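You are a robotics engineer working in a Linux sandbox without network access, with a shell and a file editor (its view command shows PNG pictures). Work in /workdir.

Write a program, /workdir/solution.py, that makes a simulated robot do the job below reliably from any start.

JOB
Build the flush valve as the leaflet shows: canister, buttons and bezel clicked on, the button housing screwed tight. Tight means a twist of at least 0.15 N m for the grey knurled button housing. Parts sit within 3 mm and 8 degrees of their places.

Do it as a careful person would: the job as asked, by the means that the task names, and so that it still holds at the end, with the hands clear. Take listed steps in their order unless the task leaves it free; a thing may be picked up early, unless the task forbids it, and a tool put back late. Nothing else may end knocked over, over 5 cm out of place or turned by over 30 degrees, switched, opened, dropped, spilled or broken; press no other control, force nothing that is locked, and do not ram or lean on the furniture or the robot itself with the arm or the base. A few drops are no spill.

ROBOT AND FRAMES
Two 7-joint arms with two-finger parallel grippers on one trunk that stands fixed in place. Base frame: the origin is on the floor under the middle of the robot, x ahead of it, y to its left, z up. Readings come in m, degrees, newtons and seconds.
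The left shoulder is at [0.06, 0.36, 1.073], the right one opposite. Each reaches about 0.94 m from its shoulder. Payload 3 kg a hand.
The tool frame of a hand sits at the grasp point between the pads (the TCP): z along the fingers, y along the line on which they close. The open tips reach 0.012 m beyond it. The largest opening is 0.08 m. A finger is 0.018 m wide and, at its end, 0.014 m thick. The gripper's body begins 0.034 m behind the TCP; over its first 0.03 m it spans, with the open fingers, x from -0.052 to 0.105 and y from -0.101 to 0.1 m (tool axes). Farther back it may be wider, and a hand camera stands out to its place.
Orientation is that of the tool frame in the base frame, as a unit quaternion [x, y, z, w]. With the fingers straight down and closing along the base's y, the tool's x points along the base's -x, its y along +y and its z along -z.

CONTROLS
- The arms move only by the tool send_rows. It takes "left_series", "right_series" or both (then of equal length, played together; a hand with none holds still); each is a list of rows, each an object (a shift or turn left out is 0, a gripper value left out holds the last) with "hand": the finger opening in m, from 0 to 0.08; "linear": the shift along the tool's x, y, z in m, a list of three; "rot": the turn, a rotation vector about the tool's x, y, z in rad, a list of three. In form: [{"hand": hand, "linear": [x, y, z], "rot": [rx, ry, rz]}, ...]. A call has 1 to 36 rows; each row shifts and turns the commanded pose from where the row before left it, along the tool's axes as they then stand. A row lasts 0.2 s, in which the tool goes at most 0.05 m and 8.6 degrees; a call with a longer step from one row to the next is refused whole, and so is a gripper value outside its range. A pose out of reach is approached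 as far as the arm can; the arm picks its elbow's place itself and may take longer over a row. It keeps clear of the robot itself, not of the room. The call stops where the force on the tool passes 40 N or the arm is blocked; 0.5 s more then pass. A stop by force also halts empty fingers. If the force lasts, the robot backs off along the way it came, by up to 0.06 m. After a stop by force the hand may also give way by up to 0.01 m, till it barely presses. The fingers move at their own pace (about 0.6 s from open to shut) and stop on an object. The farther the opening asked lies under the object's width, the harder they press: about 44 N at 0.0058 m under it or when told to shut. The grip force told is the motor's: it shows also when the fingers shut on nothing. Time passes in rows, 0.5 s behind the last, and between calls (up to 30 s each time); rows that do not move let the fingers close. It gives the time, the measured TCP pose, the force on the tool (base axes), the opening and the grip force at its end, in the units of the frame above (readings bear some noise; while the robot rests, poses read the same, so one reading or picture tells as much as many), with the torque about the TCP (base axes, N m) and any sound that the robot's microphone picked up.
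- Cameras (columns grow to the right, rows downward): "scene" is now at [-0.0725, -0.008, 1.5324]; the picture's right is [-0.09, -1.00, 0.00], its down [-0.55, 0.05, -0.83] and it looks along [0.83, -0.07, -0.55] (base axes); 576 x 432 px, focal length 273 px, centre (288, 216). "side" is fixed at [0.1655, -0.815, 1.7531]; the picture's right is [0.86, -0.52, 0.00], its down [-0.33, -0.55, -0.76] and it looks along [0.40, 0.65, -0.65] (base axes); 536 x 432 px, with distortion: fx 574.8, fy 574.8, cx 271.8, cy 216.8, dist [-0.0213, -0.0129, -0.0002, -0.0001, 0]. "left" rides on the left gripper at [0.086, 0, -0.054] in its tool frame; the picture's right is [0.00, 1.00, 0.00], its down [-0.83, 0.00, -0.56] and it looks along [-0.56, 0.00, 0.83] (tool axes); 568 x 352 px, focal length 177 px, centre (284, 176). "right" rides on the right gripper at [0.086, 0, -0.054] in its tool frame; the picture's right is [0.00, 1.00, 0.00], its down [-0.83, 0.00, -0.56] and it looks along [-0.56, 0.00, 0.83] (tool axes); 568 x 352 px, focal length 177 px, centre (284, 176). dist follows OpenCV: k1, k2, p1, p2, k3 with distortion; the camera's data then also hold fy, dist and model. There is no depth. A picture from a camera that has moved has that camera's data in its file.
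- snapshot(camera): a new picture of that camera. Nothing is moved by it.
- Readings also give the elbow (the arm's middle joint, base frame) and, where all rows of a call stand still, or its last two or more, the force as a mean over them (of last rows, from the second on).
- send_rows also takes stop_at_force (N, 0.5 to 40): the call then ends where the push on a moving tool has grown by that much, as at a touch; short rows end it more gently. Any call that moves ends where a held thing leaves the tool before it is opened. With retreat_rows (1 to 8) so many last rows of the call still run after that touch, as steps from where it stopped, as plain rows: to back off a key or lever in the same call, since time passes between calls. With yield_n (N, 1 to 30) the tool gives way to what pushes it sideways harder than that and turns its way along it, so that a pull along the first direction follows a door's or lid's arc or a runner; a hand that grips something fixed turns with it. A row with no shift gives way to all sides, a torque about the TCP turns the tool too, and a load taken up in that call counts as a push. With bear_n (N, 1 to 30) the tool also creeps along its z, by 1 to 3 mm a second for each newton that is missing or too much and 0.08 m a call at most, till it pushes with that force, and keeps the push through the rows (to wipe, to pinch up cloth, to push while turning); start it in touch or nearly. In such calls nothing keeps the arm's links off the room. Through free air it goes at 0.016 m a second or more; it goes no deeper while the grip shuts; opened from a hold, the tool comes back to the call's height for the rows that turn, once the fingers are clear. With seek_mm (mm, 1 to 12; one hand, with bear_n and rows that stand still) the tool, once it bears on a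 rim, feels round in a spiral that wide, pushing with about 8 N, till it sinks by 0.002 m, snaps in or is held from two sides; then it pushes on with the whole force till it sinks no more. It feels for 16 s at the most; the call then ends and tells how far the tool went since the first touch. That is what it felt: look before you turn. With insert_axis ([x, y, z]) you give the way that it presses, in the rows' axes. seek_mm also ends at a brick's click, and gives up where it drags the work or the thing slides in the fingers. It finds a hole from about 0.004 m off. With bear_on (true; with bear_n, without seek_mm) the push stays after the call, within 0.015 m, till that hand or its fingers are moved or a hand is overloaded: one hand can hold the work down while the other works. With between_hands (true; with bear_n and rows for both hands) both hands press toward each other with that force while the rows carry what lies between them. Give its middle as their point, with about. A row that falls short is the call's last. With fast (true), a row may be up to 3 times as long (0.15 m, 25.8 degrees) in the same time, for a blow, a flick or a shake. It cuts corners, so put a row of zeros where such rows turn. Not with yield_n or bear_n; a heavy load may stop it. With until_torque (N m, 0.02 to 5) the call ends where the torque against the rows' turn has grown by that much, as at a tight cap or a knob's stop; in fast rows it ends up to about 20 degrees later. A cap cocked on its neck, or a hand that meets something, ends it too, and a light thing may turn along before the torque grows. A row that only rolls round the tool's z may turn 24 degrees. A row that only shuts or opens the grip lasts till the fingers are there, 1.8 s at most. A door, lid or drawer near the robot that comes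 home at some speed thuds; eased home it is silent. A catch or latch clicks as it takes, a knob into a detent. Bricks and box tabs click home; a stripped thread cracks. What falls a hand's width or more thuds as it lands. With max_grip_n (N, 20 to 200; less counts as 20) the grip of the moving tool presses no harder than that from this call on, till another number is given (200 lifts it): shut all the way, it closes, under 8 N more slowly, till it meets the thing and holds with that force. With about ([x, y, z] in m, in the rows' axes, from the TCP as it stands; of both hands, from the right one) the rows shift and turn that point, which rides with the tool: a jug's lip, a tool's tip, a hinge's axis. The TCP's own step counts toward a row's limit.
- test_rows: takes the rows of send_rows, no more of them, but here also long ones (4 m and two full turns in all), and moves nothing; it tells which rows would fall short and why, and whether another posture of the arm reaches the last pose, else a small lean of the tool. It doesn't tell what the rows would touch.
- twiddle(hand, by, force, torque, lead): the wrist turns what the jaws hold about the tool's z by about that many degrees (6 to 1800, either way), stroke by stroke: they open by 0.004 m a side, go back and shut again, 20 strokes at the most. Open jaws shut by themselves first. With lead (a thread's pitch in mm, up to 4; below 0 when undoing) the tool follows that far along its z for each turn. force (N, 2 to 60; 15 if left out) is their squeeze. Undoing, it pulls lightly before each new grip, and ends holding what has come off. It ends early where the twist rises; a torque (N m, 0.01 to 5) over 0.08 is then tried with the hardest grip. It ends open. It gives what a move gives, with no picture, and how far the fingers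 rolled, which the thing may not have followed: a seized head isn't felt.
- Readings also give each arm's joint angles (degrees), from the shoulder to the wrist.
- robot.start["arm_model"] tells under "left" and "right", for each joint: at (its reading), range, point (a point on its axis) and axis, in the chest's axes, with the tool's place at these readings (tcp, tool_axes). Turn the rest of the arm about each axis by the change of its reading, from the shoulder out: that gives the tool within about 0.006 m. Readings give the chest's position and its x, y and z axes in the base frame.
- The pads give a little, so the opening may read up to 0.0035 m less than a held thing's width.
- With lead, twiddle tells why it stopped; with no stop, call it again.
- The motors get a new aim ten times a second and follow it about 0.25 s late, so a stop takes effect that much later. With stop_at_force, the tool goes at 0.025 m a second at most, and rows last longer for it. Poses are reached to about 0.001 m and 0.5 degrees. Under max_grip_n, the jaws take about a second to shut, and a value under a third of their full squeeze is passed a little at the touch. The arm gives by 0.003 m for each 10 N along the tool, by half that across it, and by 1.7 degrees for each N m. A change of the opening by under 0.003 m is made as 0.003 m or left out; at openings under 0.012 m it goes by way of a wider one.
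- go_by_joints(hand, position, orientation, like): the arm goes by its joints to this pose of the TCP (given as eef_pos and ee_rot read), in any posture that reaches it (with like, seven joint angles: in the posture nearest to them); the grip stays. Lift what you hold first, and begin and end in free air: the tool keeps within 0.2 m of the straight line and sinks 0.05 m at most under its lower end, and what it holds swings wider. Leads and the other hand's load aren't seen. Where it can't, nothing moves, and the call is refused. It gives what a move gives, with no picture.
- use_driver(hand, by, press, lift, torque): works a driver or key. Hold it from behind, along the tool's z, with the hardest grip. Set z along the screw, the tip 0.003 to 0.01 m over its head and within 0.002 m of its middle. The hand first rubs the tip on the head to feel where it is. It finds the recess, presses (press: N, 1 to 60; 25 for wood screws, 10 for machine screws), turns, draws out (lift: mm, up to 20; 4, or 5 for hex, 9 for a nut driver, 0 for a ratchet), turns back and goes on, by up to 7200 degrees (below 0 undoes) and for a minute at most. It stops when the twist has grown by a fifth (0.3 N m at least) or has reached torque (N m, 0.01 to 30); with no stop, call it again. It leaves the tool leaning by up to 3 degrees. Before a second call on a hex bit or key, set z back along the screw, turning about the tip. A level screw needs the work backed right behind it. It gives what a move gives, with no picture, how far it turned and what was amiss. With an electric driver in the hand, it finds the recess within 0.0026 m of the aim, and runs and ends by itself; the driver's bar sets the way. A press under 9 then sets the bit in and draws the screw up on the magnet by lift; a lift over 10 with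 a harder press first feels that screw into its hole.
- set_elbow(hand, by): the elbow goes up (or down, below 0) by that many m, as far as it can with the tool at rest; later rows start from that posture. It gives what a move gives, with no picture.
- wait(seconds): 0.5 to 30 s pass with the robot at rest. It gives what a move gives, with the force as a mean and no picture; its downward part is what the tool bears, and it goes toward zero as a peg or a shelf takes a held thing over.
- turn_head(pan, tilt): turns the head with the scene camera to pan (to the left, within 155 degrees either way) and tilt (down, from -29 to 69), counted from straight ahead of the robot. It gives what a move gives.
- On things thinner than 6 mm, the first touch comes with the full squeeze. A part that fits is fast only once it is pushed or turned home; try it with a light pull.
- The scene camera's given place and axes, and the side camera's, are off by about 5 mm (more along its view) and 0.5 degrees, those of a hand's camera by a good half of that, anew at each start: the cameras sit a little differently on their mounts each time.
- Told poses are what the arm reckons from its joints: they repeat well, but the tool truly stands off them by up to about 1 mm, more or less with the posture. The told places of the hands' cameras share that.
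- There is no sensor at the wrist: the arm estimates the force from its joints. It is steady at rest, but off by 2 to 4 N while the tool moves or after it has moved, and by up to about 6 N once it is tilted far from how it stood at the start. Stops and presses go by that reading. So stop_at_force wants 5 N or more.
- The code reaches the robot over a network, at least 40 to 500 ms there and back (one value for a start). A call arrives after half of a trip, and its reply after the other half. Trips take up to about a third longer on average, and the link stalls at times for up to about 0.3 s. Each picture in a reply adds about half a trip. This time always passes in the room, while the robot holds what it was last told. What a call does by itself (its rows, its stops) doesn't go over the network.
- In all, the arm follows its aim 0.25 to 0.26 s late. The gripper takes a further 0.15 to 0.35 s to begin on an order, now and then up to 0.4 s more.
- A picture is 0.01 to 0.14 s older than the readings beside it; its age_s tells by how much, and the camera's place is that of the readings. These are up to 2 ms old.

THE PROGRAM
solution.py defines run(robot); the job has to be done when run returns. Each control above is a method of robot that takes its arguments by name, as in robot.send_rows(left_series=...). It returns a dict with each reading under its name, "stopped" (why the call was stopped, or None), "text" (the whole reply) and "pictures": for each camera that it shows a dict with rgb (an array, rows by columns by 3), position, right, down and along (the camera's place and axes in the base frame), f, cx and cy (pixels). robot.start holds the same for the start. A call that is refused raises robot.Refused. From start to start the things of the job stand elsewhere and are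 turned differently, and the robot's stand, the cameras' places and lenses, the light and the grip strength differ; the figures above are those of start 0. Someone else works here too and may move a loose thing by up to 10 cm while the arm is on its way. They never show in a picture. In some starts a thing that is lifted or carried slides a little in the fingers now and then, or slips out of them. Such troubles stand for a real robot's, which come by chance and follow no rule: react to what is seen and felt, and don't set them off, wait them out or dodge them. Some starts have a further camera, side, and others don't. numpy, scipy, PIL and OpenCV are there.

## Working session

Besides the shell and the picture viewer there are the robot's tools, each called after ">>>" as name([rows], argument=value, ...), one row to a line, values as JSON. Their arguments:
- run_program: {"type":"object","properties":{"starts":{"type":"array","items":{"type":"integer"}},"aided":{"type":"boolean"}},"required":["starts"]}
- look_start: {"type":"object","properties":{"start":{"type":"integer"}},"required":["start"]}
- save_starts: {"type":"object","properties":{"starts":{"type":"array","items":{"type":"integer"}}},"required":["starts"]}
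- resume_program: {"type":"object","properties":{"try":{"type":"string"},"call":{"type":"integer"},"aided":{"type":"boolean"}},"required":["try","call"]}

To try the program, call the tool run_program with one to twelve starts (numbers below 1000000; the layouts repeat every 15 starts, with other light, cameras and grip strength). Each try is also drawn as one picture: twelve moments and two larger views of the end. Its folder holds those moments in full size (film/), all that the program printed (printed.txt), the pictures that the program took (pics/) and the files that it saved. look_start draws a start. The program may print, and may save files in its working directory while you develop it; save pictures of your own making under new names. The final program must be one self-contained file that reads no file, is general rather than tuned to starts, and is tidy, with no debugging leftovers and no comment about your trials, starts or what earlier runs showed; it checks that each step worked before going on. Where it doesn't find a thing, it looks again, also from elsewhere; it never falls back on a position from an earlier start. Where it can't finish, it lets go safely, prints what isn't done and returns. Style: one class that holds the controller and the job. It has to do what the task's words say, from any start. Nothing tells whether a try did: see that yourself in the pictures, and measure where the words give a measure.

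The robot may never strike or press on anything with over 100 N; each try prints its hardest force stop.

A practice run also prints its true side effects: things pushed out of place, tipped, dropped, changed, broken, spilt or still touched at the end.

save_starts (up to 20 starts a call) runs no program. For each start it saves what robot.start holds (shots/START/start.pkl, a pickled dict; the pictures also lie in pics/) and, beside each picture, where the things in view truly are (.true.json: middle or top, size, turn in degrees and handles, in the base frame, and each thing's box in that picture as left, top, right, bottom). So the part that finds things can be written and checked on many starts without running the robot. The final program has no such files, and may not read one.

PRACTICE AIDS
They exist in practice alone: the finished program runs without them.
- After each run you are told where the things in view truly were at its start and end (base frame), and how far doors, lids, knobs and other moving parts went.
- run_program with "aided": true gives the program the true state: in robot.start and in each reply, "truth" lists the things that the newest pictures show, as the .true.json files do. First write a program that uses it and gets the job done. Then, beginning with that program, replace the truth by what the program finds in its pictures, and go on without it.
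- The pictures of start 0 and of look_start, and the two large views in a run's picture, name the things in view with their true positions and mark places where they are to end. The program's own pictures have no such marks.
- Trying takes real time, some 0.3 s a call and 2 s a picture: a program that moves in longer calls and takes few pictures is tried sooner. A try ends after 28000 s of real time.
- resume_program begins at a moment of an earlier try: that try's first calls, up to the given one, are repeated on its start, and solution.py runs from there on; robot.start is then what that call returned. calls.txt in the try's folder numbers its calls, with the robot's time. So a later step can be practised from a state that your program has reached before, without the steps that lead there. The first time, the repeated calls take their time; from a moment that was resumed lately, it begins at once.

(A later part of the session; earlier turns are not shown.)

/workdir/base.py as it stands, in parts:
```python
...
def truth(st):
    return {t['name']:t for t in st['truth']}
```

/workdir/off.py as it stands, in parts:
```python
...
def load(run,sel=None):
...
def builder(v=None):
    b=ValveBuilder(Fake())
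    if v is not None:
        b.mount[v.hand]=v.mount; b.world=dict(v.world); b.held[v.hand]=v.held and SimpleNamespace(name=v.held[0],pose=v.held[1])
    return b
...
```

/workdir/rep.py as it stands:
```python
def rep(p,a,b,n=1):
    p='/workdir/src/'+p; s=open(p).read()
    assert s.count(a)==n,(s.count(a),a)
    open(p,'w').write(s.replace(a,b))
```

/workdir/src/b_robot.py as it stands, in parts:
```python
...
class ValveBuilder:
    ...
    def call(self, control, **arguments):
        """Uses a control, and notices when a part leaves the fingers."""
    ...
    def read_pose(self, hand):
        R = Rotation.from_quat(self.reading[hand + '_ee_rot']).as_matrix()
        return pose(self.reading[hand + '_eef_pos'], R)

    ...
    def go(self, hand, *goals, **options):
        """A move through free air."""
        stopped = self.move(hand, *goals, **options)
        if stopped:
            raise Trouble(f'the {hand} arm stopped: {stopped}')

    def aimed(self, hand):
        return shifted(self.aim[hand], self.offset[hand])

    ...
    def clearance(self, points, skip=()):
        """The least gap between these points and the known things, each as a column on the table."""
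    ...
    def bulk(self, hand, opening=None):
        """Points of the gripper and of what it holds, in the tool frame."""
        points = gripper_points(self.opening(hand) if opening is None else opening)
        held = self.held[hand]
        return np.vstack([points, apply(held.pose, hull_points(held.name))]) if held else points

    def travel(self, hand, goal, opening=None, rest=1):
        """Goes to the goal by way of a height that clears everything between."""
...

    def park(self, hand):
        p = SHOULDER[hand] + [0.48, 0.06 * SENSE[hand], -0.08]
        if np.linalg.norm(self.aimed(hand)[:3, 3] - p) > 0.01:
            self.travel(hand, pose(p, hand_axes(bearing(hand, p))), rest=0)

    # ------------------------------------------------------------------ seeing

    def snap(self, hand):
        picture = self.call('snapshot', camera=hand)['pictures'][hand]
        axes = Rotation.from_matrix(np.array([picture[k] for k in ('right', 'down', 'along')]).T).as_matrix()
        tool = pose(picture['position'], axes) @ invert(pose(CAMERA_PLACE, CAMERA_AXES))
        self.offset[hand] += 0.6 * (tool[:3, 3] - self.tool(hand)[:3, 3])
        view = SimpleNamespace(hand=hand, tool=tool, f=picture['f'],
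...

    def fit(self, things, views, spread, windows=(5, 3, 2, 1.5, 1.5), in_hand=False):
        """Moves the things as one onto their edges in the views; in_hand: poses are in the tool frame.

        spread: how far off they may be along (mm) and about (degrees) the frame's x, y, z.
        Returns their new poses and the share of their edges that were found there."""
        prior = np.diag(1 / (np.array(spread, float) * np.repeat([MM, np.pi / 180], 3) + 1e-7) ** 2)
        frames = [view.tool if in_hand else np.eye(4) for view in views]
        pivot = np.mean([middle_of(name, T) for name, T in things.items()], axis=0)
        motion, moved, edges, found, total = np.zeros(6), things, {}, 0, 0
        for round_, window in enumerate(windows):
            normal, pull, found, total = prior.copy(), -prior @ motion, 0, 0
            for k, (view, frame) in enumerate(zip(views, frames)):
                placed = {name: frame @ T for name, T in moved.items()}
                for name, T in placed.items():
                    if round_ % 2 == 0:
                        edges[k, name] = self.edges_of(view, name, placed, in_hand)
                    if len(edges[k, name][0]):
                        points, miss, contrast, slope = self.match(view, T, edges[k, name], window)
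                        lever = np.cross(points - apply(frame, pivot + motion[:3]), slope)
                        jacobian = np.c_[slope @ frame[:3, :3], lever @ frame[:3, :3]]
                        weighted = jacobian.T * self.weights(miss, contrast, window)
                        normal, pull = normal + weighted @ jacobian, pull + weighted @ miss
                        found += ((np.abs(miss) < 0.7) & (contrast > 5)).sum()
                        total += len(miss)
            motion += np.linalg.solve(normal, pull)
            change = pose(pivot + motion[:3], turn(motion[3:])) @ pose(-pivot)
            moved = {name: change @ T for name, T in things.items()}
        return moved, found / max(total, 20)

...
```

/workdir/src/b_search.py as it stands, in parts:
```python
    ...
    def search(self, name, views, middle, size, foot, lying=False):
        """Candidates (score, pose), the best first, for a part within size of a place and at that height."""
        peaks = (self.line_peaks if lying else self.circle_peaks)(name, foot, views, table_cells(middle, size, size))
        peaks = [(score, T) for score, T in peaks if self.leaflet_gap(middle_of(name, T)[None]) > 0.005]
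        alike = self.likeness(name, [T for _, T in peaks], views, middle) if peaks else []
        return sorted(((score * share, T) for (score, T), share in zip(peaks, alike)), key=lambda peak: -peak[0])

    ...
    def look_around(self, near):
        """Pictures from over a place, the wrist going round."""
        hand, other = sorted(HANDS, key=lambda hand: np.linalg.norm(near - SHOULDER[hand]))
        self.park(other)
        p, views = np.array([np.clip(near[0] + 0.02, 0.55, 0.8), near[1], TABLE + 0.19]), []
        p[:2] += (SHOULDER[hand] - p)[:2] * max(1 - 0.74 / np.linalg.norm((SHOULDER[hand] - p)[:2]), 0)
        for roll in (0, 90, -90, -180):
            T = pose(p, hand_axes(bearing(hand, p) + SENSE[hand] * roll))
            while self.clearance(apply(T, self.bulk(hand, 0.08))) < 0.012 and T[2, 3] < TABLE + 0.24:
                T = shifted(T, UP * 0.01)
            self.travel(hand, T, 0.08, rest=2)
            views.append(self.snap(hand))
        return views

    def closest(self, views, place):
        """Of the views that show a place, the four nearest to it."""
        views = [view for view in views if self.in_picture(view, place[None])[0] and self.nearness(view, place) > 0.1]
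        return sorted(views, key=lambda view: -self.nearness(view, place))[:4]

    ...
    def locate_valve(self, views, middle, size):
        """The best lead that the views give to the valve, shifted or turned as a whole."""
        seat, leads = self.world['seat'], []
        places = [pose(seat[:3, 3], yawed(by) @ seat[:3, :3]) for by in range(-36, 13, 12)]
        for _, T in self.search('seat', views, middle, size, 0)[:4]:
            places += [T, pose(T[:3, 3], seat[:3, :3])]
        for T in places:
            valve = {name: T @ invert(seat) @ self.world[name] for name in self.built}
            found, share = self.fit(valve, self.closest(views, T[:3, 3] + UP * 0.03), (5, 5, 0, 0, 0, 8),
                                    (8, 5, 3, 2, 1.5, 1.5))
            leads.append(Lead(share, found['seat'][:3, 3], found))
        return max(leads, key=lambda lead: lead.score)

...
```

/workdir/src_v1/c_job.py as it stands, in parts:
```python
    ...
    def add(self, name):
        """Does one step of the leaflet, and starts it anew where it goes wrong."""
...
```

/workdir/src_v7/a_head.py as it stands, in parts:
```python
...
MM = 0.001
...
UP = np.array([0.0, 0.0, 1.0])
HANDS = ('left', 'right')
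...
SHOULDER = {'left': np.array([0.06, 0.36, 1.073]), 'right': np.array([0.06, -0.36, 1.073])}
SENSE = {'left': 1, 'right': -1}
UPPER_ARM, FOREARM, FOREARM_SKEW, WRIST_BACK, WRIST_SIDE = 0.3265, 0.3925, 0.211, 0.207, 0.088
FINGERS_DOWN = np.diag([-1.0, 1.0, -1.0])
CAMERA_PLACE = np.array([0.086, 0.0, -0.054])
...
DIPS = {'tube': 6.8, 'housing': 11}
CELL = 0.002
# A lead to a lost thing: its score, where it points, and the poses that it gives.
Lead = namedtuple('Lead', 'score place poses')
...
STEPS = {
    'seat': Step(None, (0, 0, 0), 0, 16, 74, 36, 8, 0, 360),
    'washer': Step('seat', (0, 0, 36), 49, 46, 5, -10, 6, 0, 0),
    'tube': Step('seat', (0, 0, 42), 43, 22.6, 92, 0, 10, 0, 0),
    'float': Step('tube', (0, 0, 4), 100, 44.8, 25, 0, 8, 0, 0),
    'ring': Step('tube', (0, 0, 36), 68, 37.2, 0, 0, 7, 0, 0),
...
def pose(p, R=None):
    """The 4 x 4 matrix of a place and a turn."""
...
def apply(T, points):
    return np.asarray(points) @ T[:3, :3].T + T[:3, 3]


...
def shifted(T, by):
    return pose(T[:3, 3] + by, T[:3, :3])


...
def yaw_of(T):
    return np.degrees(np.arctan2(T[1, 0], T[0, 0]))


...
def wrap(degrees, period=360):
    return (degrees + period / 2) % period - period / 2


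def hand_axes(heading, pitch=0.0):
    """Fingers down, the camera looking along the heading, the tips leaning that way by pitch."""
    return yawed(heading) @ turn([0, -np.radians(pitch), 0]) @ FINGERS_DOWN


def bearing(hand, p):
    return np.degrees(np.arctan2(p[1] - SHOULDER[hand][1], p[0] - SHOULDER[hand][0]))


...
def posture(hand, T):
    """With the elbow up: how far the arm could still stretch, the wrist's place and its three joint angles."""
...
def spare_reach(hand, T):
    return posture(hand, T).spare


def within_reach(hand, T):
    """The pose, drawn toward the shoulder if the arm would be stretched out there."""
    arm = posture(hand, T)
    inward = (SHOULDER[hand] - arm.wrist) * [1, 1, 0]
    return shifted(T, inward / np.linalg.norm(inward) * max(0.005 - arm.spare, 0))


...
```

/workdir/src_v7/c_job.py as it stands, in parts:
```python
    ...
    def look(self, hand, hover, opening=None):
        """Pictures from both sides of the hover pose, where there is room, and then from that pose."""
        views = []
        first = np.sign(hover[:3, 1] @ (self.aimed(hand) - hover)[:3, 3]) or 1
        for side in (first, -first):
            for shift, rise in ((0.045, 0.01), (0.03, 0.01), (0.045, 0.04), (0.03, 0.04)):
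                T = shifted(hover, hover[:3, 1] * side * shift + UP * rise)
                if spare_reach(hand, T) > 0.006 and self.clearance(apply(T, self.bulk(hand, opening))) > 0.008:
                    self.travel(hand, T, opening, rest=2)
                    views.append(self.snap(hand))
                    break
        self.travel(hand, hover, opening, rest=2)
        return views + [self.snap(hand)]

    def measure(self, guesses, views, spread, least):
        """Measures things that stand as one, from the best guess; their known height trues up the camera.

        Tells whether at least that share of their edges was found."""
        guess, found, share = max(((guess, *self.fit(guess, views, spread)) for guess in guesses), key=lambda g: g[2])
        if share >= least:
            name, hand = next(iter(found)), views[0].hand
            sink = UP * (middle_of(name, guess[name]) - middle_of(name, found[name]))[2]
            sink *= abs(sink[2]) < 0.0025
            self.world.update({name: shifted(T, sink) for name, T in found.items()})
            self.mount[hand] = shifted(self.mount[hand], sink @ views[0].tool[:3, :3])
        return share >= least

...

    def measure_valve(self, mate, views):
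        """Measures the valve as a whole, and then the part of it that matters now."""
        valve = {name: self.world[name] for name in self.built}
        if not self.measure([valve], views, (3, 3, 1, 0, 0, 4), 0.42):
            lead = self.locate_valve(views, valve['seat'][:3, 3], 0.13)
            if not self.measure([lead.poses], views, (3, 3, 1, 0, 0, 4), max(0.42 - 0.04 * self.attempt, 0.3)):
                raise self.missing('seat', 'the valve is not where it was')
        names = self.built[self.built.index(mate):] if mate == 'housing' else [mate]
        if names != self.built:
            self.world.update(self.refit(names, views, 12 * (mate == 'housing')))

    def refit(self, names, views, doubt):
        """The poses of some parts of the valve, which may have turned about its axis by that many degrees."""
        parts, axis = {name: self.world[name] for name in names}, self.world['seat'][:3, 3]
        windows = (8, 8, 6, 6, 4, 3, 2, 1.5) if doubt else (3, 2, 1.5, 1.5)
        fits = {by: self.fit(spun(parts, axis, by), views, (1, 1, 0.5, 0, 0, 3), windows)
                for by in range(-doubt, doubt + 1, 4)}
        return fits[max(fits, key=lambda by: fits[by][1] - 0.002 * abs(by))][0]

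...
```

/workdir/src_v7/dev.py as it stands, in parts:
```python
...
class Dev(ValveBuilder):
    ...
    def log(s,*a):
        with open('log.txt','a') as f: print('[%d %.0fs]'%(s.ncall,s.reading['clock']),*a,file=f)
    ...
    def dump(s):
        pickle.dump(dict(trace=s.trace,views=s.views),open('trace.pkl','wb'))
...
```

View /tmp/a.png

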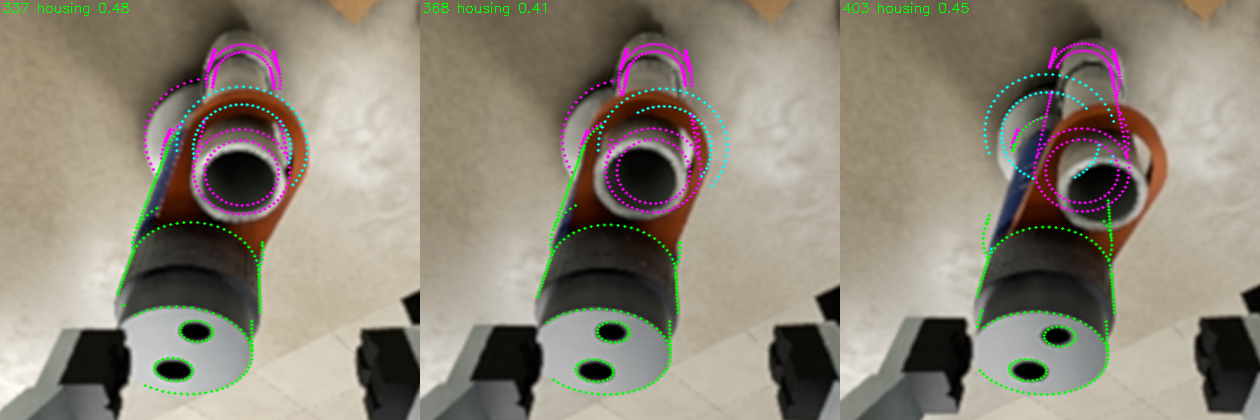

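```bash
cd /workdir && cat > /tmp/j1.py <<'EOF'
import pickle,re,sys,glob,numpy as np
def series(d):
    D=pickle.load(open(d+'/trace.pkl','rb'))
    for n,c,kw,t,tr in D['trace']:
        if c=='fit': continue
        for h in ('left','right'):
            if h+'_series' in kw:
                g=lambda k:eval((re.search(h+k+r': (\[.*?\])',t) or [0,'None'])[1])
                yield n,h,g('_eef_pos'),g('_elbow'),g('_joint angles')
if len(sys.argv)>2:
    for n,h,p,e,j in series('runs/'+sys.argv[1]):
        if int(sys.argv[2])<=n<=int(sys.argv[3]) and h[0]==sys.argv[4]: print(n,p,e,j)
else:
    for d in sorted(glob.glob('runs/'+sys.argv[1])):
        o=d[5:]
        for hand in ('left','right'):
            S=[(n,p,e,j) for n,h,p,e,j in series(d) if h==hand and e]
            lo=min(S,key=lambda s:s[2][2]); sw=max(S,key=lambda s:abs(s[3][2]))
            o+=' | %s min elbow z %.3f @%d, max |j3| %.0f @%d, last j3 %.0f'%(hand[0],lo[2][2],lo[0],sw[3][2],sw[0],S[-1][3][2])
        print(o)
EOF
python /tmp/j1.py '05[01]*'; python /tmp/j1.py 051_start197 400 700 r | awk 'NR%2==1' | head -70
```

```text
050_start176 | l min elbow z 1.139 @279, max |j3| 46 @319, last j3 -8 | r min elbow z 1.144 @68, max |j3| 50 @522, last j3 18
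050_start177 | l min elbow z 1.111 @151, max |j3| 58 @250, last j3 -1 | r min elbow z 1.120 @394, max |j3| 25 @42, last j3 -3
050_start178 | l min elbow z 1.155 @71, max |j3| 52 @243, last j3 21 | r min elbow z 1.117 @380, max |j3| 30 @181, last j3 -1
050_start179 | l min elbow z 1.127 @116, max |j3| 44 @263, last j3 -12 | r min elbow z 1.135 @348, max |j3| 52 @26, last j3 27
050_start180 | l min elbow z 1.127 @429, max |j3| 40 @296, last j3 -2 | r min elbow z 1.153 @71, max |j3| 25 @42, last j3 -5
050_start181 | l min elbow z 1.064 @78, max |j3| 35 @253, last j3 4 | r min elbow z 1.096 @400, max |j3| -31 @416, last j3 -31
050_start182 | l min elbow z 1.115 @156, max |j3| 51 @249, last j3 -5 | r min elbow z 1.099 @409, max |j3| 32 @187, last j3 6
050_start183 | l min elbow z 1.138 @113, max |j3| 44 @111, last j3 -14 | r min elbow z 1.088 @437, max |j3| 35 @203, last j3 4
050_start184 | l min elbow z 1.120 @714, max |j3| 144 @487, last j3 76 | r min elbow z 1.132 @51, max |j3| 144 @626, last j3 81
050_start185 | l min elbow z 1.085 @176, max |j3| 50 @271, last j3 -1 | r min elbow z 1.112 @70, max |j3| 51 @26, last j3 21
050_start186 | l min elbow z 1.127 @242, max |j3| 57 @155, last j3 -6 | r min elbow z 1.142 @68, max |j3| 29 @42, last j3 3
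050_start187 | l min elbow z 1.112 @196, max |j3| 47 @159, last j3 13 | r min elbow z 1.119 @435, max |j3| 53 @26, last j3 -6
051_start184 | l min elbow z 1.161 @270, max |j3| 40 @172, last j3 -6 | r min elbow z 1.076 @407, max |j3| -24 @36, last j3 -2
051_start188 | l min elbow z 1.158 @96, max |j3| 47 @289, last j3 -8 | r min elbow z 1.110 @63, max |j3| 30 @223, last j3 4
051_start189 | l min elbow z 1.155 @240, max |j3| 42 @279, last j3 -13 | r min elbow z 1.118 @352, max |j3| 29 @26, last j3 13
051_start190 | l min elbow z 1.059 @964, max |j3| 142 @617, last j3 79 | r min elbow z 1.148 @205, max |j3| 138 @989, last j3 76
051_start191 | l min elbow z 1.146 @265, max |j3| 47 @306, last j3 -10 | r min elbow z 1.131 @69, max |j3| 51 @26, last j3 19
051_start192 | l min elbow z 1.079 @614, max |j3| 136 @333, last j3 81 | r min elbow z 1.139 @45, max |j3| 135 @363, last j3 79
051_start193 | l min elbow z 1.155 @72, max |j3| 52 @247, last j3 19 | r min elbow z 1.115 @377, max |j3| 34 @182, last j3 9
051_start194 | l min elbow z 1.123 @96, max |j3| 41 @273, last j3 -14 | r min elbow z 1.144 @67, max |j3| 31 @42, last j3 8
051_start195 | l min elbow z 1.125 @414, max |j3| 39 @286, last j3 -3 | r min elbow z 1.155 @69, max |j3| 24 @42, last j3 -4
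051_start196 | l min elbow z 1.065 @79, max |j3| 36 @269, last j3 0 | r min elbow z 1.098 @403, max |j3| 23 @42, last j3 -21
051_start197 | l min elbow z 1.124 @203, max |j3| 62 @493, last j3 40 | r min elbow z 1.070 @740, max |j3| 145 @488, last j3 80
051_start198 | l min elbow z 1.170 @160, max |j3| 40 @274, last j3 -13 | r min elbow z 1.090 @419, max |j3| 37 @191, last j3 8
406 [0.856, -0.3226, 0.815] [0.3749, -0.393, 1.151] [-11.7, 62.5, 22.3, 64.9, -25.2, 47.2, 7.4]
410 [0.8529, -0.2791, 0.8069] [0.378, -0.3772, 1.1471] [-8.7, 63.3, 22.6, 65.0, -26.8, 46.0, 11.6]
413 [0.8522, -0.2795, 0.7816] [0.381, -0.3749, 1.1311] [-8.1, 66.0, 21.7, 63.6, -27.0, 44.5, 11.6]
415 [0.8526, -0.2796, 0.778] [0.382, -0.374, 1.1271] [-7.9, 66.8, 21.7, 62.5, -26.8, 45.2, 11.3]
417 [0.7352, -0.0293, 0.9645] [0.326, -0.3161, 1.257] [-1.1, 43.3, 36.3, 81.6, -28.1, 54.2, 5.9]
421 [0.7081, 0.008, 0.9528] [0.321, -0.301, 1.2597] [2.5, 42.5, 35.3, 84.3, -28.3, 52.1, 10.0]
425 [0.6992, -0.0973, 0.9623] [0.2882, -0.35, 1.3059] [-10.0, 31.9, 36.8, 100.1, -24.5, 46.0, 8.4]
429 [0.6004, 0.1383, 0.7735] [0.3342, -0.219, 1.181] [20.0, 57.5, 27.7, 84.7, -39.5, 37.4, 29.0]
431 [0.601, 0.139, 0.7702] [0.335, -0.2181, 1.178] [20.2, 58.0, 27.4, 84.2, -39.5, 37.3, 28.9]
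433 [0.6009, 0.1392, 0.9159] [0.304, -0.2418, 1.2551] [16.3, 43.4, 33.4, 88.0, -31.8, 47.9, 24.5]
436 [0.6857, -0.063, 0.9396] [0.2929, -0.2891, 1.2909] [11.3, 34.0, 17.2, 91.2, -11.5, 56.6, 96.6]
440 [0.6857, -0.0631, 0.93] [0.3451, -0.3849, 1.2309] [-19.6, 53.0, 60.9, 88.8, -49.0, 67.9, -154.3]
452 [0.5793, -0.2805, 0.9851] [0.1578, -0.3699, 1.3842] [-53.7, 5.3, 62.9, 129.1, -6.2, 48.7, 4.4]
456 [0.6298, -0.1806, 0.9607] [0.2611, -0.4381, 1.3179] [-41.5, 33.3, 65.3, 113.0, -36.4, 57.7, -66.4]
460 [0.63, -0.1809, 0.9605] [0.2331, -0.3591, 1.35] [-15.3, 18.8, 34.5, 114.7, -13.2, 50.6, 98.8]
464 [0.7504, -0.2703, 0.9808] [0.2979, -0.3811, 1.2961] [-13.9, 33.6, 26.7, 88.0, -16.2, 62.3, 99.2]
468 [0.7501, -0.2705, 0.9809] [0.3121, -0.449, 1.2601] [-34.4, 45.9, 57.0, 86.1, -39.9, 70.1, -69.2]
472 [0.5403, -0.421, 0.994] [0.1241, -0.2941, 1.3859] [-77.4, -14.4, 69.3, 136.4, 17.8, 50.0, -13.3]
484 [0.562, -0.0219, 0.9306] [0.1232, -0.122, 1.2879] [-86.9, -41.5, 113.5, 111.5, 45.3, 58.5, 61.3]
488 [0.5624, -0.0221, 0.9308] [0.1761, -0.205, 1.336] [-112.7, -23.5, 144.6, 113.8, 17.9, 48.1, -191.8]
512 [0.7179, -0.0254, 0.9306] [0.2689, -0.1639, 1.2298] [-126.4, -49.5, 141.1, 75.3, 31.3, 65.9, -14.9]
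516 [0.7182, -0.0247, 0.941] [0.2681, -0.164, 1.2311] [-125.9, -49.3, 139.9, 74.6, 31.9, 67.2, -105.1]
520 [0.6855, -0.0635, 0.9308] [0.217, -0.1141, 1.2197] [-107.8, -56.2, 115.0, 88.4, 53.1, 70.5, -27.4]
524 [0.6857, -0.0631, 0.9402] [0.2261, -0.1419, 1.251] [-113.1, -47.6, 125.2, 89.2, 41.8, 65.3, -112.6]
528 [0.5402, -0.4217, 0.993] [0.159, -0.1549, 1.3072] [-94.8, -44.6, 81.0, 133.2, 49.6, 65.9, -35.6]
556 [0.846, -0.1939, 0.8167] [0.333, -0.1839, 1.107] [-134.9, -75.8, 123.3, 65.8, 67.6, 53.1, -22.3]
560 [0.8461, -0.2451, 0.7998] [0.3419, -0.1979, 1.1042] [-138.0, -76.0, 124.3, 67.9, 69.5, 52.2, -28.3]
562 [0.8459, -0.2436, 0.7778] [0.344, -0.1991, 1.092] [-138.5, -78.1, 125.3, 66.8, 70.5, 50.3, -28.4]
564 [0.8463, -0.2442, 0.7775] [0.3441, -0.1997, 1.0906] [-138.6, -78.2, 125.3, 66.6, 70.6, 50.3, -28.4]
566 [0.8465, -0.2447, 0.7779] [0.3451, -0.2009, 1.0901] [-138.8, -78.4, 125.0, 66.1, 70.2, 51.1, -27.5]
568 [0.7382, -0.0011, 0.9642] [0.2398, -0.128, 1.2161] [-113.8, -55.7, 121.1, 78.7, 59.4, 61.8, -47.5]
572 [0.7053, 0.03, 0.9524] [0.2131, -0.1129, 1.2231] [-107.7, -54.2, 121.3, 84.2, 59.2, 57.7, -45.8]
575 [0.7048, 0.0292, 0.9405] [0.2151, -0.112, 1.2179] [-108.2, -55.0, 122.0, 84.2, 59.9, 57.4, -46.3]
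577 [0.7049, 0.0292, 0.9405] [0.2142, -0.112, 1.2188] [-108.0, -54.9, 122.0, 84.6, 60.4, 56.8, -46.7]
579 [0.7053, 0.0297, 0.9424] [0.214, -0.1109, 1.2179] [-107.9, -55.2, 121.6, 84.2, 59.8, 57.3, -46.2]
581 [0.7057, 0.0296, 0.9402] [0.215, -0.112, 1.218] [-108.2, -55.2, 121.9, 84.2, 60.4, 57.3, -46.6]
583 [0.7048, 0.029, 0.9404] [0.2141, -0.1109, 1.2181] [-107.9, -55.3, 121.6, 84.3, 60.1, 57.4, -46.3]
585 [0.7042, 0.0284, 0.9436] [0.2128, -0.1121, 1.2199] [-107.7, -54.7, 121.5, 84.8, 60.3, 57.4, -46.6]
587 [0.7041, 0.0283, 0.9426] [0.2117, -0.1099, 1.2191] [-107.3, -55.0, 121.2, 85.0, 60.2, 56.9, -46.6]
589 [0.7053, 0.028, 0.9425] [0.214, -0.1111, 1.2188] [-107.8, -55.1, 121.3, 84.5, 60.4, 57.4, -46.6]
591 [0.7058, 0.0282, 0.9404] [0.2151, -0.1112, 1.2172] [-107.9, -55.4, 121.4, 84.4, 60.6, 57.3, -46.7]
593 [0.7057, 0.0306, 0.9425] [0.2149, -0.1111, 1.2169] [-108.1, -55.4, 121.4, 83.7, 60.3, 58.1, -46.6]
595 [0.7054, 0.0303, 0.9413] [0.2141, -0.1097, 1.216] [-107.7, -55.6, 121.2, 84.2, 60.6, 57.3, -46.3]
597 [0.7038, 0.0301, 0.9442] [0.213, -0.111, 1.2181] [-107.5, -55.2, 121.0, 84.3, 60.4, 58.0, -46.1]
599 [0.7033, 0.0295, 0.9444] [0.211, -0.1101, 1.2189] [-107.1, -55.1, 120.8, 84.9, 60.6, 57.3, -46.5]
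601 [0.7035, 0.0283, 0.9436] [0.2122, -0.11, 1.2189] [-107.3, -55.1, 120.8, 84.9, 60.7, 57.5, -46.7]
603 [0.7049, 0.0271, 0.943] [0.2129, -0.111, 1.2179] [-107.5, -55.3, 120.8, 84.7, 60.8, 57.6, -46.8]
605 [0.705, 0.0276, 0.9412] [0.2149, -0.1111, 1.217] [-107.8, -55.5, 121.0, 84.2, 60.8, 58.1, -46.7]
607 [0.7062, 0.028, 0.9411] [0.2139, -0.1101, 1.2161] [-107.7, -55.7, 120.9, 84.3, 61.0, 57.6, -46.9]
609 [0.7058, 0.0296, 0.9437] [0.2141, -0.11, 1.2171] [-107.6, -55.6, 120.8, 84.0, 60.9, 57.9, -46.6]
611 [0.7069, 0.0296, 0.9411] [0.2158, -0.1099, 1.215] [-108.1, -55.9, 121.0, 83.6, 61.1, 58.2, -46.9]
613 [0.7374, -0.0016, 0.9598] [0.2379, -0.1241, 1.2129] [-113.1, -56.5, 120.3, 79.2, 60.5, 61.5, -48.0]
617 [0.7049, 0.0296, 0.9496] [0.21, -0.109, 1.2181] [-106.7, -55.7, 119.5, 84.3, 61.2, 58.4, -46.5]
620 [0.7062, 0.0288, 0.9413] [0.2229, -0.1101, 1.2059] [-109.2, -58.0, 119.7, 79.6, 58.5, 63.8, -43.7]
622 [0.7062, 0.0289, 0.944] [0.2209, -0.11, 1.2068] [-108.8, -57.8, 119.4, 80.0, 58.5, 63.4, -43.8]
624 [0.7062, 0.0297, 0.943] [0.2231, -0.1099, 1.206] [-109.2, -58.0, 119.5, 79.4, 58.4, 64.1, -43.5]
626 [0.7063, 0.0285, 0.9409] [0.223, -0.1099, 1.2059] [-109.1, -58.1, 119.5, 79.6, 58.6, 63.9, -43.7]
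628 [0.7052, 0.0279, 0.9431] [0.2202, -0.1089, 1.2079] [-108.5, -57.8, 119.2, 80.5, 58.7, 63.3, -44.0]
630 [0.7057, 0.0281, 0.9295] [0.222, -0.107, 1.2021] [-108.9, -58.8, 120.0, 80.5, 59.4, 62.4, -44.4]
632 [0.7053, 0.0284, 0.9595] [0.2191, -0.111, 1.2131] [-108.3, -56.9, 118.2, 79.8, 57.9, 64.9, -43.4]
636 [0.7891, -0.2459, 0.797] [0.331, -0.1839, 1.1191] [-134.4, -74.0, 121.0, 72.4, 63.5, 67.2, -29.3]
640 [0.7772, -0.2068, 0.7787] [0.321, -0.1669, 1.1122] [-131.1, -75.1, 121.9, 73.2, 64.4, 65.6, -26.8]
642 [0.7772, -0.2069, 0.7555] [0.3241, -0.1701, 1.099] [-132.0, -77.2, 123.1, 71.8, 65.4, 64.2, -26.6]
644 [0.7771, -0.2066, 0.7951] [0.318, -0.1661, 1.1209] [-130.4, -73.7, 120.9, 73.9, 63.8, 66.7, -27.3]
647 [0.664, 0.0128, 0.9618] [0.207, -0.1149, 1.231] [-106.4, -53.0, 119.1, 82.1, 47.0, 72.6, -72.1]
651 [0.7096, 0.008, 0.9424] [0.2509, -0.1261, 1.1969] [-115.8, -59.3, 122.3, 70.2, 49.0, 74.8, -71.3]
653 [0.7102, 0.0078, 0.9413] [0.252, -0.1259, 1.195] [-115.9, -59.5, 122.3, 70.1, 49.2, 74.8, -71.3]
655 [0.7102, 0.0087, 0.9422] [0.252, -0.1259, 1.195] [-116.0, -59.6, 122.2, 69.8, 49.2, 75.0, -71.2]
657 [0.7104, 0.0088, 0.9314] [0.2532, -0.124, 1.191] [-116.1, -60.2, 122.6, 70.2, 49.9, 74.2, -71.6]
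659 [0.7108, 0.0087, 0.961] [0.252, -0.129, 1.2] [-116.2, -58.8, 121.3, 68.4, 48.6, 77.2, -70.7]
```

```bash
cd /workdir && cat > /tmp/j2.py <<'EOF'
exec(open('/tmp/j1.py').read().split('if len(sys.argv)')[0])
for d in sorted(glob.glob('runs/05[01]*')):
    print(d[5:],' '.join('%s%d:%.0f,%.0f,%.0f'%(h[0],n,*j[:3]) for n,h,p,e,j in series(d) if p and abs(p[0]-.54)<.01 and abs(abs(p[1])-.42)<.01 and abs(p[2]-.993)<.01 and n>3)[:230])
EOF
python /tmp/j2.py; python /tmp/j1.py 051_start197 1 3 l;  python /tmp/j1.py 051_start197 1 3 r; grep -n "checkpoint" runs/051_start197/log.txt | sed -n 10,16p
```

```text
050_start176 l23:-17,-5,10 r44:-15,-5,8 r85:-12,-5,5 l216:-6,-5,-1 r267:-14,-5,7 l394:3,-5,-11 r403:-32,-5,24 l440:1,-5,-8 r572:-26,-5,18
050_start177 l23:-18,-5,11 r44:-11,-5,4 r68:-9,-5,2 l168:-39,-6,31 r196:-10,-5,3 l311:-7,-5,-1 r437:-4,-5,-3
050_start178 l23:-18,-5,10 r44:-9,-5,2 r68:-9,-5,2 l168:-21,-5,13 r194:-16,-5,10 l321:-28,-6,21 r453:-6,-6,-1
050_start179 l23:-18,-5,11 r44:-37,-6,30 r85:-36,-6,29 l182:-6,-4,-1 r208:-39,-6,32 l339:5,-5,-12 r463:-35,-5,27
050_start180 l23:-18,-6,11 r44:-12,-5,4 l60:-16,-5,9 r88:-5,-5,-2 l192:-10,-5,3 r219:-5,-5,-2 l343:6,-5,-14 r426:-2,-5,-5 l473:-5,-5,-2
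050_start181 l23:-18,-5,10 r44:-12,-5,4 r69:-3,-5,-5 l174:11,-5,-18 r197:6,-5,-13 l254:-15,-5,8 r416:24,-6,-31 l441:-12,-5,4
050_start182 l23:-18,-5,11 r44:-16,-5,8 r70:-11,-6,4 l173:-29,-6,22 r200:-18,-5,10 l329:-2,-5,-5 r457:-13,-5,6
050_start183 l23:-17,-5,10 r44:-12,-5,5 r67:-14,-5,6 l189:-12,-5,5 r213:-20,-5,13 l360:6,-5,-14 r489:-12,-5,4
050_start184 l23:-16,-5,8 r44:-7,-5,-0 r67:-3,-5,-4 l188:-10,-5,3 r217:-10,-5,3 l337:-21,-5,13 r346:-28,-5,20 l355:-42,-6,35 r376:-37,-6,30 l413:-70,-11,62 l422:-113,17,107 r443:-50,-7,43 l480:-114,16,108 l489:-94,-44,81 r510:-67,-10,59 l547:-
050_start185 l23:-18,-5,11 r44:-36,-6,28 l61:-13,-5,6 r86:-37,-6,30 l192:-33,-6,26 r219:-34,-6,27 l350:-4,-5,-3 r451:-28,-5,21 l476:-6,-5,-1
050_start186 l23:-16,-5,8 r44:-15,-5,8 l61:-13,-5,6 r86:-12,-5,5 l212:-18,-5,11 r239:-12,-5,5 l352:4,-5,-11 r453:-10,-5,3 l477:-1,-5,-6
050_start187 l23:-16,-5,8 r44:-38,-6,30 r95:-38,-6,30 l144:-10,-5,3 r152:-32,-6,25 l216:-28,-5,21 r243:-33,-6,26 l295:-21,-5,13 r505:-0,-5,-6
051_start184 l23:-15,-5,8 r44:-8,-5,0 r77:-2,-5,-5 l201:-7,-5,0 r228:-10,-5,3 l347:8,-5,-15 r423:-10,-5,2 l445:-1,-5,-6 r472:-5,-6,-2
051_start188 l23:-18,-5,10 r44:-13,-5,6 r87:-10,-5,3 l206:-15,-5,7 r236:-17,-5,10 l366:1,-5,-8 r494:-11,-5,4
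051_start189 l23:-18,-5,10 r44:-15,-5,8 l62:-15,-5,8 r89:-12,-5,5 l195:-12,-5,4 r223:-30,-5,23 l342:6,-5,-13 r466:-20,-6,13
051_start190 l23:-16,-5,8 r44:-13,-5,6 l60:-11,-5,4 r85:-5,-5,-2 l190:-8,-4,1 r216:4,-5,-11 l469:-8,-5,0 r514:6,-5,-13 l543:-29,-5,22 l552:-57,-7,49 r573:-7,-5,-0 l610:-80,-15,71 l619:-95,-44,81 r640:-17,-5,10 l704:-95,-47,80 r727:-13,-5,6 l75
051_start191 l23:-18,-5,11 r44:-35,-5,28 r86:-35,-6,28 l202:-8,-6,1 r251:-31,-5,24 l382:4,-5,-10 r507:-26,-5,19
051_start192 l23:-18,-5,10 r44:-11,-5,3 r67:-7,-5,-0 l174:-37,-6,29 l183:-56,-8,48 r204:-19,-5,11 r221:-34,-6,27 l250:-79,-16,71 l259:-115,16,108 r280:-45,-6,38 r297:-66,-10,58 l326:-114,16,108 l335:-96,-52,80 r356:-79,-15,71 r373:-97,-53,80 l
051_start193 l23:-18,-5,11 r44:-13,-5,6 r69:-14,-5,8 l170:-22,-5,15 r194:-22,-5,14 l325:-27,-5,19 r449:-16,-5,9
051_start194 l23:-13,-5,6 r44:-15,-5,8 r85:-15,-5,8 l198:-2,-5,-6 r222:-18,-5,11 l347:7,-5,-14 r474:-15,-5,8
051_start195 l23:-18,-5,10 r44:-10,-5,3 l60:-13,-5,6 r85:-6,-6,-1 l187:-8,-5,1 r215:-6,-5,-1 l333:7,-5,-14 r411:-3,-5,-4 l461:-4,-5,-3
051_start196 l23:-15,-5,8 r44:-9,-5,2 r68:-1,-5,-6 l173:10,-4,-16 r197:8,-5,-15 l321:-10,-5,3 r421:14,-6,-21 l448:-7,-5,0
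051_start197 l23:-15,-5,8 r44:-38,-6,30 r94:-34,-6,26 l221:-28,-5,20 r249:-41,-6,33 l405:-2,-5,-5 r442:-63,-9,56 l451:-19,-5,12 r472:-77,-14,69 l481:-38,-6,31 r490:-122,11,116 l511:-54,-8,47 r528:-95,-45,81 l553:-47,-7,40 r781:-97,-55,80
051_start198 l23:-18,-5,10 r44:-15,-5,8 r70:-17,-5,9 l176:-14,-5,6 r202:-22,-6,15 l336:6,-6,-13 r471:-15,-5,8
1 [0.5395, 0.4203, 0.9928] [0.1149, 0.3689, 1.395] [-2.5, -4.9, -4.7, 136.8, -0.4, 48.4, 0.3]
3 [0.6202, 0.2797, 0.9447] [0.207, 0.342, 1.364] [5.3, 12.3, 2.9, 122.7, -1.0, 45.1, 0.5]
2 [0.5402, -0.4191, 0.9936] [0.116, -0.3568, 1.3949] [-26.5, -5.3, 19.5, 136.7, 2.0, 48.3, -1.4]
429:[288 552s] == checkpoint trouble
457:[317 605s] == checkpoint screw
511:[404 761s] == checkpoint housing
550:[428 803s] == checkpoint trouble
646:[519 1054s] == checkpoint trouble
677:[552 1130s] == checkpoint green rod
760:[633 1270s] == checkpoint blue rod
```

```bash
cd /workdir && cat > /tmp/p3.py <<'EOF'
from rep import rep
rep('b_robot.py','''    def park(self, hand):
        p = SHOULDER[hand] + [0.48, 0.06 * SENSE[hand], -0.08]
        if np.linalg.norm(self.aimed(hand)[:3, 3] - p) > 0.01:
            self.travel(hand, pose(p, hand_axes(bearing(hand, p))), rest=0)
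''','''    def park(self, hand):
        """Takes the hand aside and, if the elbow has wandered round, the arm back to its usual posture."""
        p = SHOULDER[hand] + [0.48, 0.06 * SENSE[hand], -0.08]
        if np.linalg.norm(self.aimed(hand)[:3, 3] - p) > 0.01:
            self.travel(hand, pose(p, hand_axes(bearing(hand, p))), rest=0)
        if abs(self.reading[hand + '_joint angles'][2]) > 36:
            self.log('note posture', hand, self.reading[hand + '_joint angles'])
            with suppress(Trouble):
                self.call('go_by_joints', hand=hand, position=p.tolist(), orientation=self.reading[hand + '_ee_rot'],
                          like=USUAL_JOINTS)
            self.aim[hand] = self.read_pose(hand)
''')
rep('a_head.py','''FINGERS_DOWN = ''','''USUAL_JOINTS = [0, -5, 0, 137, 0, 48, 0]
FINGERS_DOWN = ''')
rep('b_search.py','''            self.travel(hand, T, 0.08, rest=2)
            views.append(self.snap(hand))
        return views
''','''            self.travel(hand, T, 0.08, rest=2)
            views.append(self.snap(hand))
        self.park(hand)
        return views
''')
rep('c_job.py','''                T = shifted(hover, hover[:3, 1] * side * shift + UP * rise)
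                if spare_reach(hand, T) > 0.006 and self.clearance(apply(T, self.bulk(hand, opening))) > 0.008:
''','''                T = within_reach(hand, shifted(hover, hover[:3, 1] * side * shift + UP * rise))
                if self.clearance(apply(T, self.bulk(hand, opening))) > 0.008:
''')
EOF
python /tmp/p3.py
cat > src/x9.py <<'EOF'
def run(robot):
    b=Dev(robot); J=lambda h:b.reading[h+'_joint angles']
    try:
        for h in HANDS: b.park(h)
        for hand in HANDS:
            p=np.array([0.56,0.02*SENSE[hand],0.95])
            for k in range(3):
                for roll in (0,90,-90,-180):
                    b.travel(hand,pose(p,hand_axes(bearing(hand,p)+SENSE[hand]*roll)),0.08,rest=0)
                print(hand,J(hand))
                if k==0: b.travel(hand,pose(SHOULDER[hand] + [0.48, 0.08 * SENSE[hand], -0.08],hand_axes(0)),rest=0)
            b.park(hand); print('parked',J(hand),b.reading[hand+'_eef_pos'],b.reading['clock'],b.reading['text'][:150])
            b.go(hand,shifted(b.aimed(hand),UP*.01),rest=2); print(b.reading[hand+'_eef_pos'],J(hand))
    except Exception: print(traceback.format_exc())
    b.dump()
EOF
./mk.sh x9
```

```text
(no output)
```

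>>> run_program(starts=[197], aided=true)

```text
start 197: the program ran to its end; ended at 129 s after 34 calls; force stops 0; side effects: none; picture: runs/052_start197/film.png
truly, at the start (base frame, m): valve seat middle [0.709, 0.003, 0.782], turned -82.0 degrees; red seal washer middle [0.849, -0.187, 0.761], turned -89.0 degrees; black piston tube middle [0.823, 0.183, 0.792], turned -109.0 degrees; yellow float middle [0.595, 0.073, 0.756], turned -108.0 degrees; steel weight ring middle [0.653, 0.14, 0.745], turned -94.0 degrees; white overflow pipe middle [0.852, -0.327, 0.81], turned -89.0 degrees; orange pipe brace middle [0.747, 0.302, 0.745], turned -68.0 degrees; blue push rod middle [0.85, -0.242, 0.763], turned -89.0 degrees; green push rod middle [0.851, -0.282, 0.763], turned -89.0 degrees; blue valve canister middle [0.911, 0.174, 0.796], turned -87.0 degrees; grey knurled button housing middle [0.61, 0.32, 0.76], turned -66.0 degrees; large flush button middle [0.778, -0.101, 0.749], turned -61.0 degrees; small flush button middle [0.776, -0.205, 0.749], turned -83.0 degrees; chrome button bezel middle [0.611, -0.249, 0.756], turned -95.0 degrees
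truly, at the end (base frame, m): valve seat middle [0.709, 0.003, 0.782], turned -82.0 degrees; red seal washer middle [0.849, -0.187, 0.761], turned -89.0 degrees; black piston tube middle [0.823, 0.183, 0.792], turned -109.0 degrees; yellow float middle [0.595, 0.073, 0.756], turned -108.0 degrees; steel weight ring middle [0.653, 0.14, 0.745], turned -94.0 degrees; white overflow pipe middle [0.852, -0.327, 0.81], turned -89.0 degrees; orange pipe brace middle [0.747, 0.302, 0.745], turned -68.0 degrees; blue push rod middle [0.85, -0.242, 0.763], turned -89.0 degrees; green push rod middle [0.851, -0.282, 0.763], turned -89.0 degrees; blue valve canister middle [0.911, 0.174, 0.796], turned -87.0 degrees; grey knurled button housing middle [0.61, 0.32, 0.76], turned -66.0 degrees; large flush button middle [0.778, -0.101, 0.749], turned -61.0 degrees; small flush button middle [0.776, -0.205, 0.749], turned -83.0 degrees; chrome button bezel middle [0.611, -0.249, 0.756], turned -95.0 degrees; valve parts board middle [0.85, -0.257, 0.755], turned -89.0 degrees
left [-4.3, 23.4, 41.2, 112.7, -19.6, 51.4, -166.7]
left [-23.6, 36.7, 65.0, 111.2, -39.6, 58.8, -154.6]
left [-24.0, 36.3, 64.9, 111.9, -39.4, 57.4, -154.8]
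parked [-5.2, -5.0, -2.1, 137.0, 0.5, 47.8, -0.1] [0.5402, 0.4199, 0.9925] 64.1 clock: 64.1
left_eef_pos: [0.5402, 0.4199, 0.9925]
left_ee_rot: [-0.065, 0.998, -0.004, 0.002]
left_contact_force: [-2.7, 0.1, 1.5]
left_moment: [0.0,
[0.54, 0.4201, 1.0035] [-5.2, -5.9, -1.9, 136.2, -0.1, 49.7, 0.4]
right [-25.0, 38.0, 66.6, 111.4, -41.0, 58.7, -153.6]
right [-110.9, -21.5, 143.0, 113.6, 16.8, 49.8, -191.4]
right [-111.0, -21.9, 142.8, 113.1, 16.8, 50.6, -191.1]
parked [-4.9, -5.0, -2.2, 136.9, -0.2, 47.9, 0.3] [0.5404, -0.42, 0.993] 127.3 clock: 127.3
left_eef_pos: [0.5401, 0.4197, 1.0033]
left_ee_rot: [-0.066, 0.998, -0.002, 0.0]
left_contact_force: [-1.5, 0.9, 0.2]
left_moment: [-0.15
[0.54, -0.4202, 1.003] [-4.9, -6.0, -2.2, 136.3, -0.3, 49.5, 0.3]
```

```bash
cd /workdir && cat > /tmp/p4.py <<'EOF'
from rep import rep
rep('c_job.py','''    def measure(self, guesses, views, spread, least):
''','''    def measure(self, guesses, views, spread, least, windows=NEAR):
''')
rep('c_job.py','''        guess, found, share = max(((guess, *self.fit(guess, views, spread)) for guess in guesses), key=lambda g: g[2])
''','''        guess, found, share = max(((guess, *self.fit(guess, views, spread, windows)) for guess in guesses),
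                                  key=lambda outcome: outcome[2])
''')
rep('b_robot.py','''spread, windows=(5, 3, 2, 1.5, 1.5), in_hand=False):''','''spread, windows=NEAR, in_hand=False):''')
rep('a_head.py','''CELL = 0.002
''','''# Round by round, how many pixels off an edge is looked for, from a near or a far guess.
NEAR, FAR = (5, 3, 2, 1.5, 1.5), (8, 8, 6, 6, 4, 4, 3, 3, 2, 2, 1.5, 1.5)
CELL = 0.002
''')
rep('c_job.py','''    def measure_valve(self, mate, views):
        """Measures the valve as a whole, and then the part of it that matters now."""
        valve = {name: self.world[name] for name in self.built}
        if not self.measure([valve], views, (3, 3, 1, 0, 0, 4), 0.42):
            lead = self.locate_valve(views, valve['seat'][:3, 3], 0.13)
            if not self.measure([lead.poses], views, (3, 3, 1, 0, 0, 4), max(0.42 - 0.04 * self.attempt, 0.3)):
''','''    def line_up(self):
        """Sets the poses of the valve's parts in line with the housing or the seat, each turned as it is."""
        axis = self.world['housing' if 'housing' in self.built else 'seat'][:2, 3]
        for name in self.built:
            T = self.world[name]
            self.world[name] = pose([*axis, T[2, 3]], T[:3, :3]) @ pose(np.array(STEPS[name].place) * [MM, MM, 0])

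    def measure_valve(self, mate, views):
        """Measures the valve as a whole, and then the part of it that matters now."""
        self.line_up()
        valve, spread = {name: self.world[name] for name in self.built}, (3, 3, 1, 0, 0, 4)
        if not self.measure([valve], views, spread, 0.5, FAR):
            lead = self.locate_valve(views, valve['seat'][:3, 3], 0.13)
            if not self.measure([valve, lead.poses], views, spread, max(0.45 - 0.04 * self.attempt, 0.3), FAR):
''')
rep('c_job.py','''        windows = (8, 8, 6, 6, 4, 3, 2, 1.5) if doubt else (3, 2, 1.5, 1.5)
''','''        windows = FAR if doubt else (3, 2, 1.5, 1.5)
''')
rep('b_search.py','''            found, share = self.fit(valve, self.closest(views, T[:3, 3] + UP * 0.03), (5, 5, 0, 0, 0, 8),
                                    (8, 5, 3, 2, 1.5, 1.5))
''','''            found, share = self.fit(valve, self.closest(views, T[:3, 3] + UP * 0.03), (5, 5, 0, 0, 0, 8), FAR)
''')
EOF
python /tmp/p4.py
cat > /tmp/v2.py <<'EOF'
exec(open('/workdir/off.py').read())
rows=[]
for d in [d for a in sys.argv[1:] for d in sorted(glob.glob('runs/'+a))]:
    D=pickle.load(open(d+'/trace.pkl','rb')); seen=set(); jobs=[]
    for n,c,kw,_,_ in D['trace']:
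        if c=='fit' and 'seat' in kw['things'] and tuple(kw['spread'])==(3,3,1,0,0,4) and n not in seen:
            seen.add(n); jobs.append((n,kw))
    need={k for n,kw in jobs for k in kw['views']}
    V,tr=load(d,lambda i,n:n in need)
    for n,kw in jobs:
        views=[V[k] for k in kw['views']]; v=views[-1]; b=builder(v); b.mount=dict(kw['mount']); b.world=dict(kw['world']); h=kw['held'][v.hand]; b.held[v.hand]=h and SimpleNamespace(name=h[0],pose=h[1])
        b.built=list(kw['things']); ref='housing' if 'housing' in b.built else 'seat'
        if np.linalg.norm((kw['things'][ref]-v.truth[ref])[:2,3])>.008: continue
        b.line_up(); t=time.process_time(); f,s=b.fit({k:b.world[k] for k in b.built},views,kw['spread'],FAR); t=time.process_time()-t
        o=kw['out'][0]; e=[1000*np.linalg.norm((x[ref]-v.truth[ref])[:2,3]) for x in (o,f)]; ey=[abs(wrap(yaw_of(x['seat'])-yaw_of(v.truth['seat']))) for x in (o,f)]
        r=[kw['out'][1],s,*e,*ey,t]; rows.append(r)
        if s<.55 or s<r[0]-.06 or e[1]>e[0]+.7: print(d[5:],n,b.built[-1],len(views),np.array(r),flush=True)
R=np.array(rows); print(len(R),'mean',R.mean(0),'min',R.min(0),'p5',np.percentile(R,5,axis=0),'max',R.max(0))
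EOF
(timeout 560 python /tmp/v2.py '050_start17*' '050_start18[0-5]' > /tmp/v1a.txt 2>&1 &); timeout 570 python /tmp/v2.py '051*19[0-8]'; sleep 30; cat /tmp/v1a.txt
```

```text
051_start190 368 housing 1 [0.41 0.54 0.84 0.43 2.48 2.44 0.26]
051_start190 403 housing 1 [0.45 0.49 1.22 0.61 4.08 3.23 0.24]
051_start190 435 housing 1 [0.49 0.5  0.41 0.95 2.79 1.23 0.24]
051_start190 442 housing 3 [0.41 0.55 0.47 0.5  3.31 1.14 0.79]
051_start190 468 housing 1 [0.42 0.49 0.7  0.59 2.22 1.22 0.23]
051_start190 721 small button 3 [0.39 0.51 0.53 0.55 5.25 4.78 0.88]
051_start192 84 washer 3 [0.33 0.78 1.76 3.68 1.47 0.02 0.25]
051_start196 274 housing 2 [0.75 0.69 1.94 1.54 0.92 1.72 0.54]
051_start196 339 housing 3 [0.62 0.53 1.52 1.44 0.29 0.59 0.81]
051_start196 367 green rod 3 [0.59 0.51 1.66 1.42 0.29 0.24 0.83]
051_start197 240 canister 3 [0.49 0.78 1.94 3.14 0.46 1.17 0.43]
051_start197 422 housing 3 [0.4  0.82 1.45 4.04 1.55 0.1  0.82]
051_start197 573 green rod 3 [0.46 0.69 1.35 2.24 0.24 0.46 0.78]
051_start198 411 blue rod 3 [0.7  0.64 0.98 1.28 1.08 2.29 0.92]
153 mean [0.69 0.73 1.2  1.22 1.02 0.86 0.58] min [0.33 0.49 0.14 0.16 0.   0.   0.16] p5 [0.43 0.56 0.35 0.4  0.06 0.03 0.17] max [0.87 0.88 3.73 4.04 6.13 4.78 1.02]
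050_start176 326 housing 3 [0.55 0.55 0.87 0.89 0.95 0.22 0.76]
050_start176 343 housing 3 [0.46 0.5  0.68 0.59 0.97 0.53 0.72]
050_start176 359 housing 3 [0.47 0.49 0.97 1.01 0.07 0.33 0.75]
050_start176 393 housing 2 [0.38 0.51 2.48 2.24 1.05 0.95 0.52]
050_start176 409 housing 3 [0.31 0.44 1.73 0.95 0.81 0.82 0.77]
050_start176 439 housing 2 [0.51 0.54 0.67 0.84 0.46 0.28 0.48]
050_start177 328 housing 3 [0.72 0.65 1.2  1.72 0.43 0.34 0.85]
164 mean [0.71 0.72 0.98 0.95 0.74 0.68 0.6 ] min [0.31 0.44 0.07 0.1  0.   0.01 0.15] p5 [0.55 0.58 0.21 0.27 0.06 0.07 0.18] max [0.89 0.89 3.65 2.24 4.3  4.34 0.99]
```

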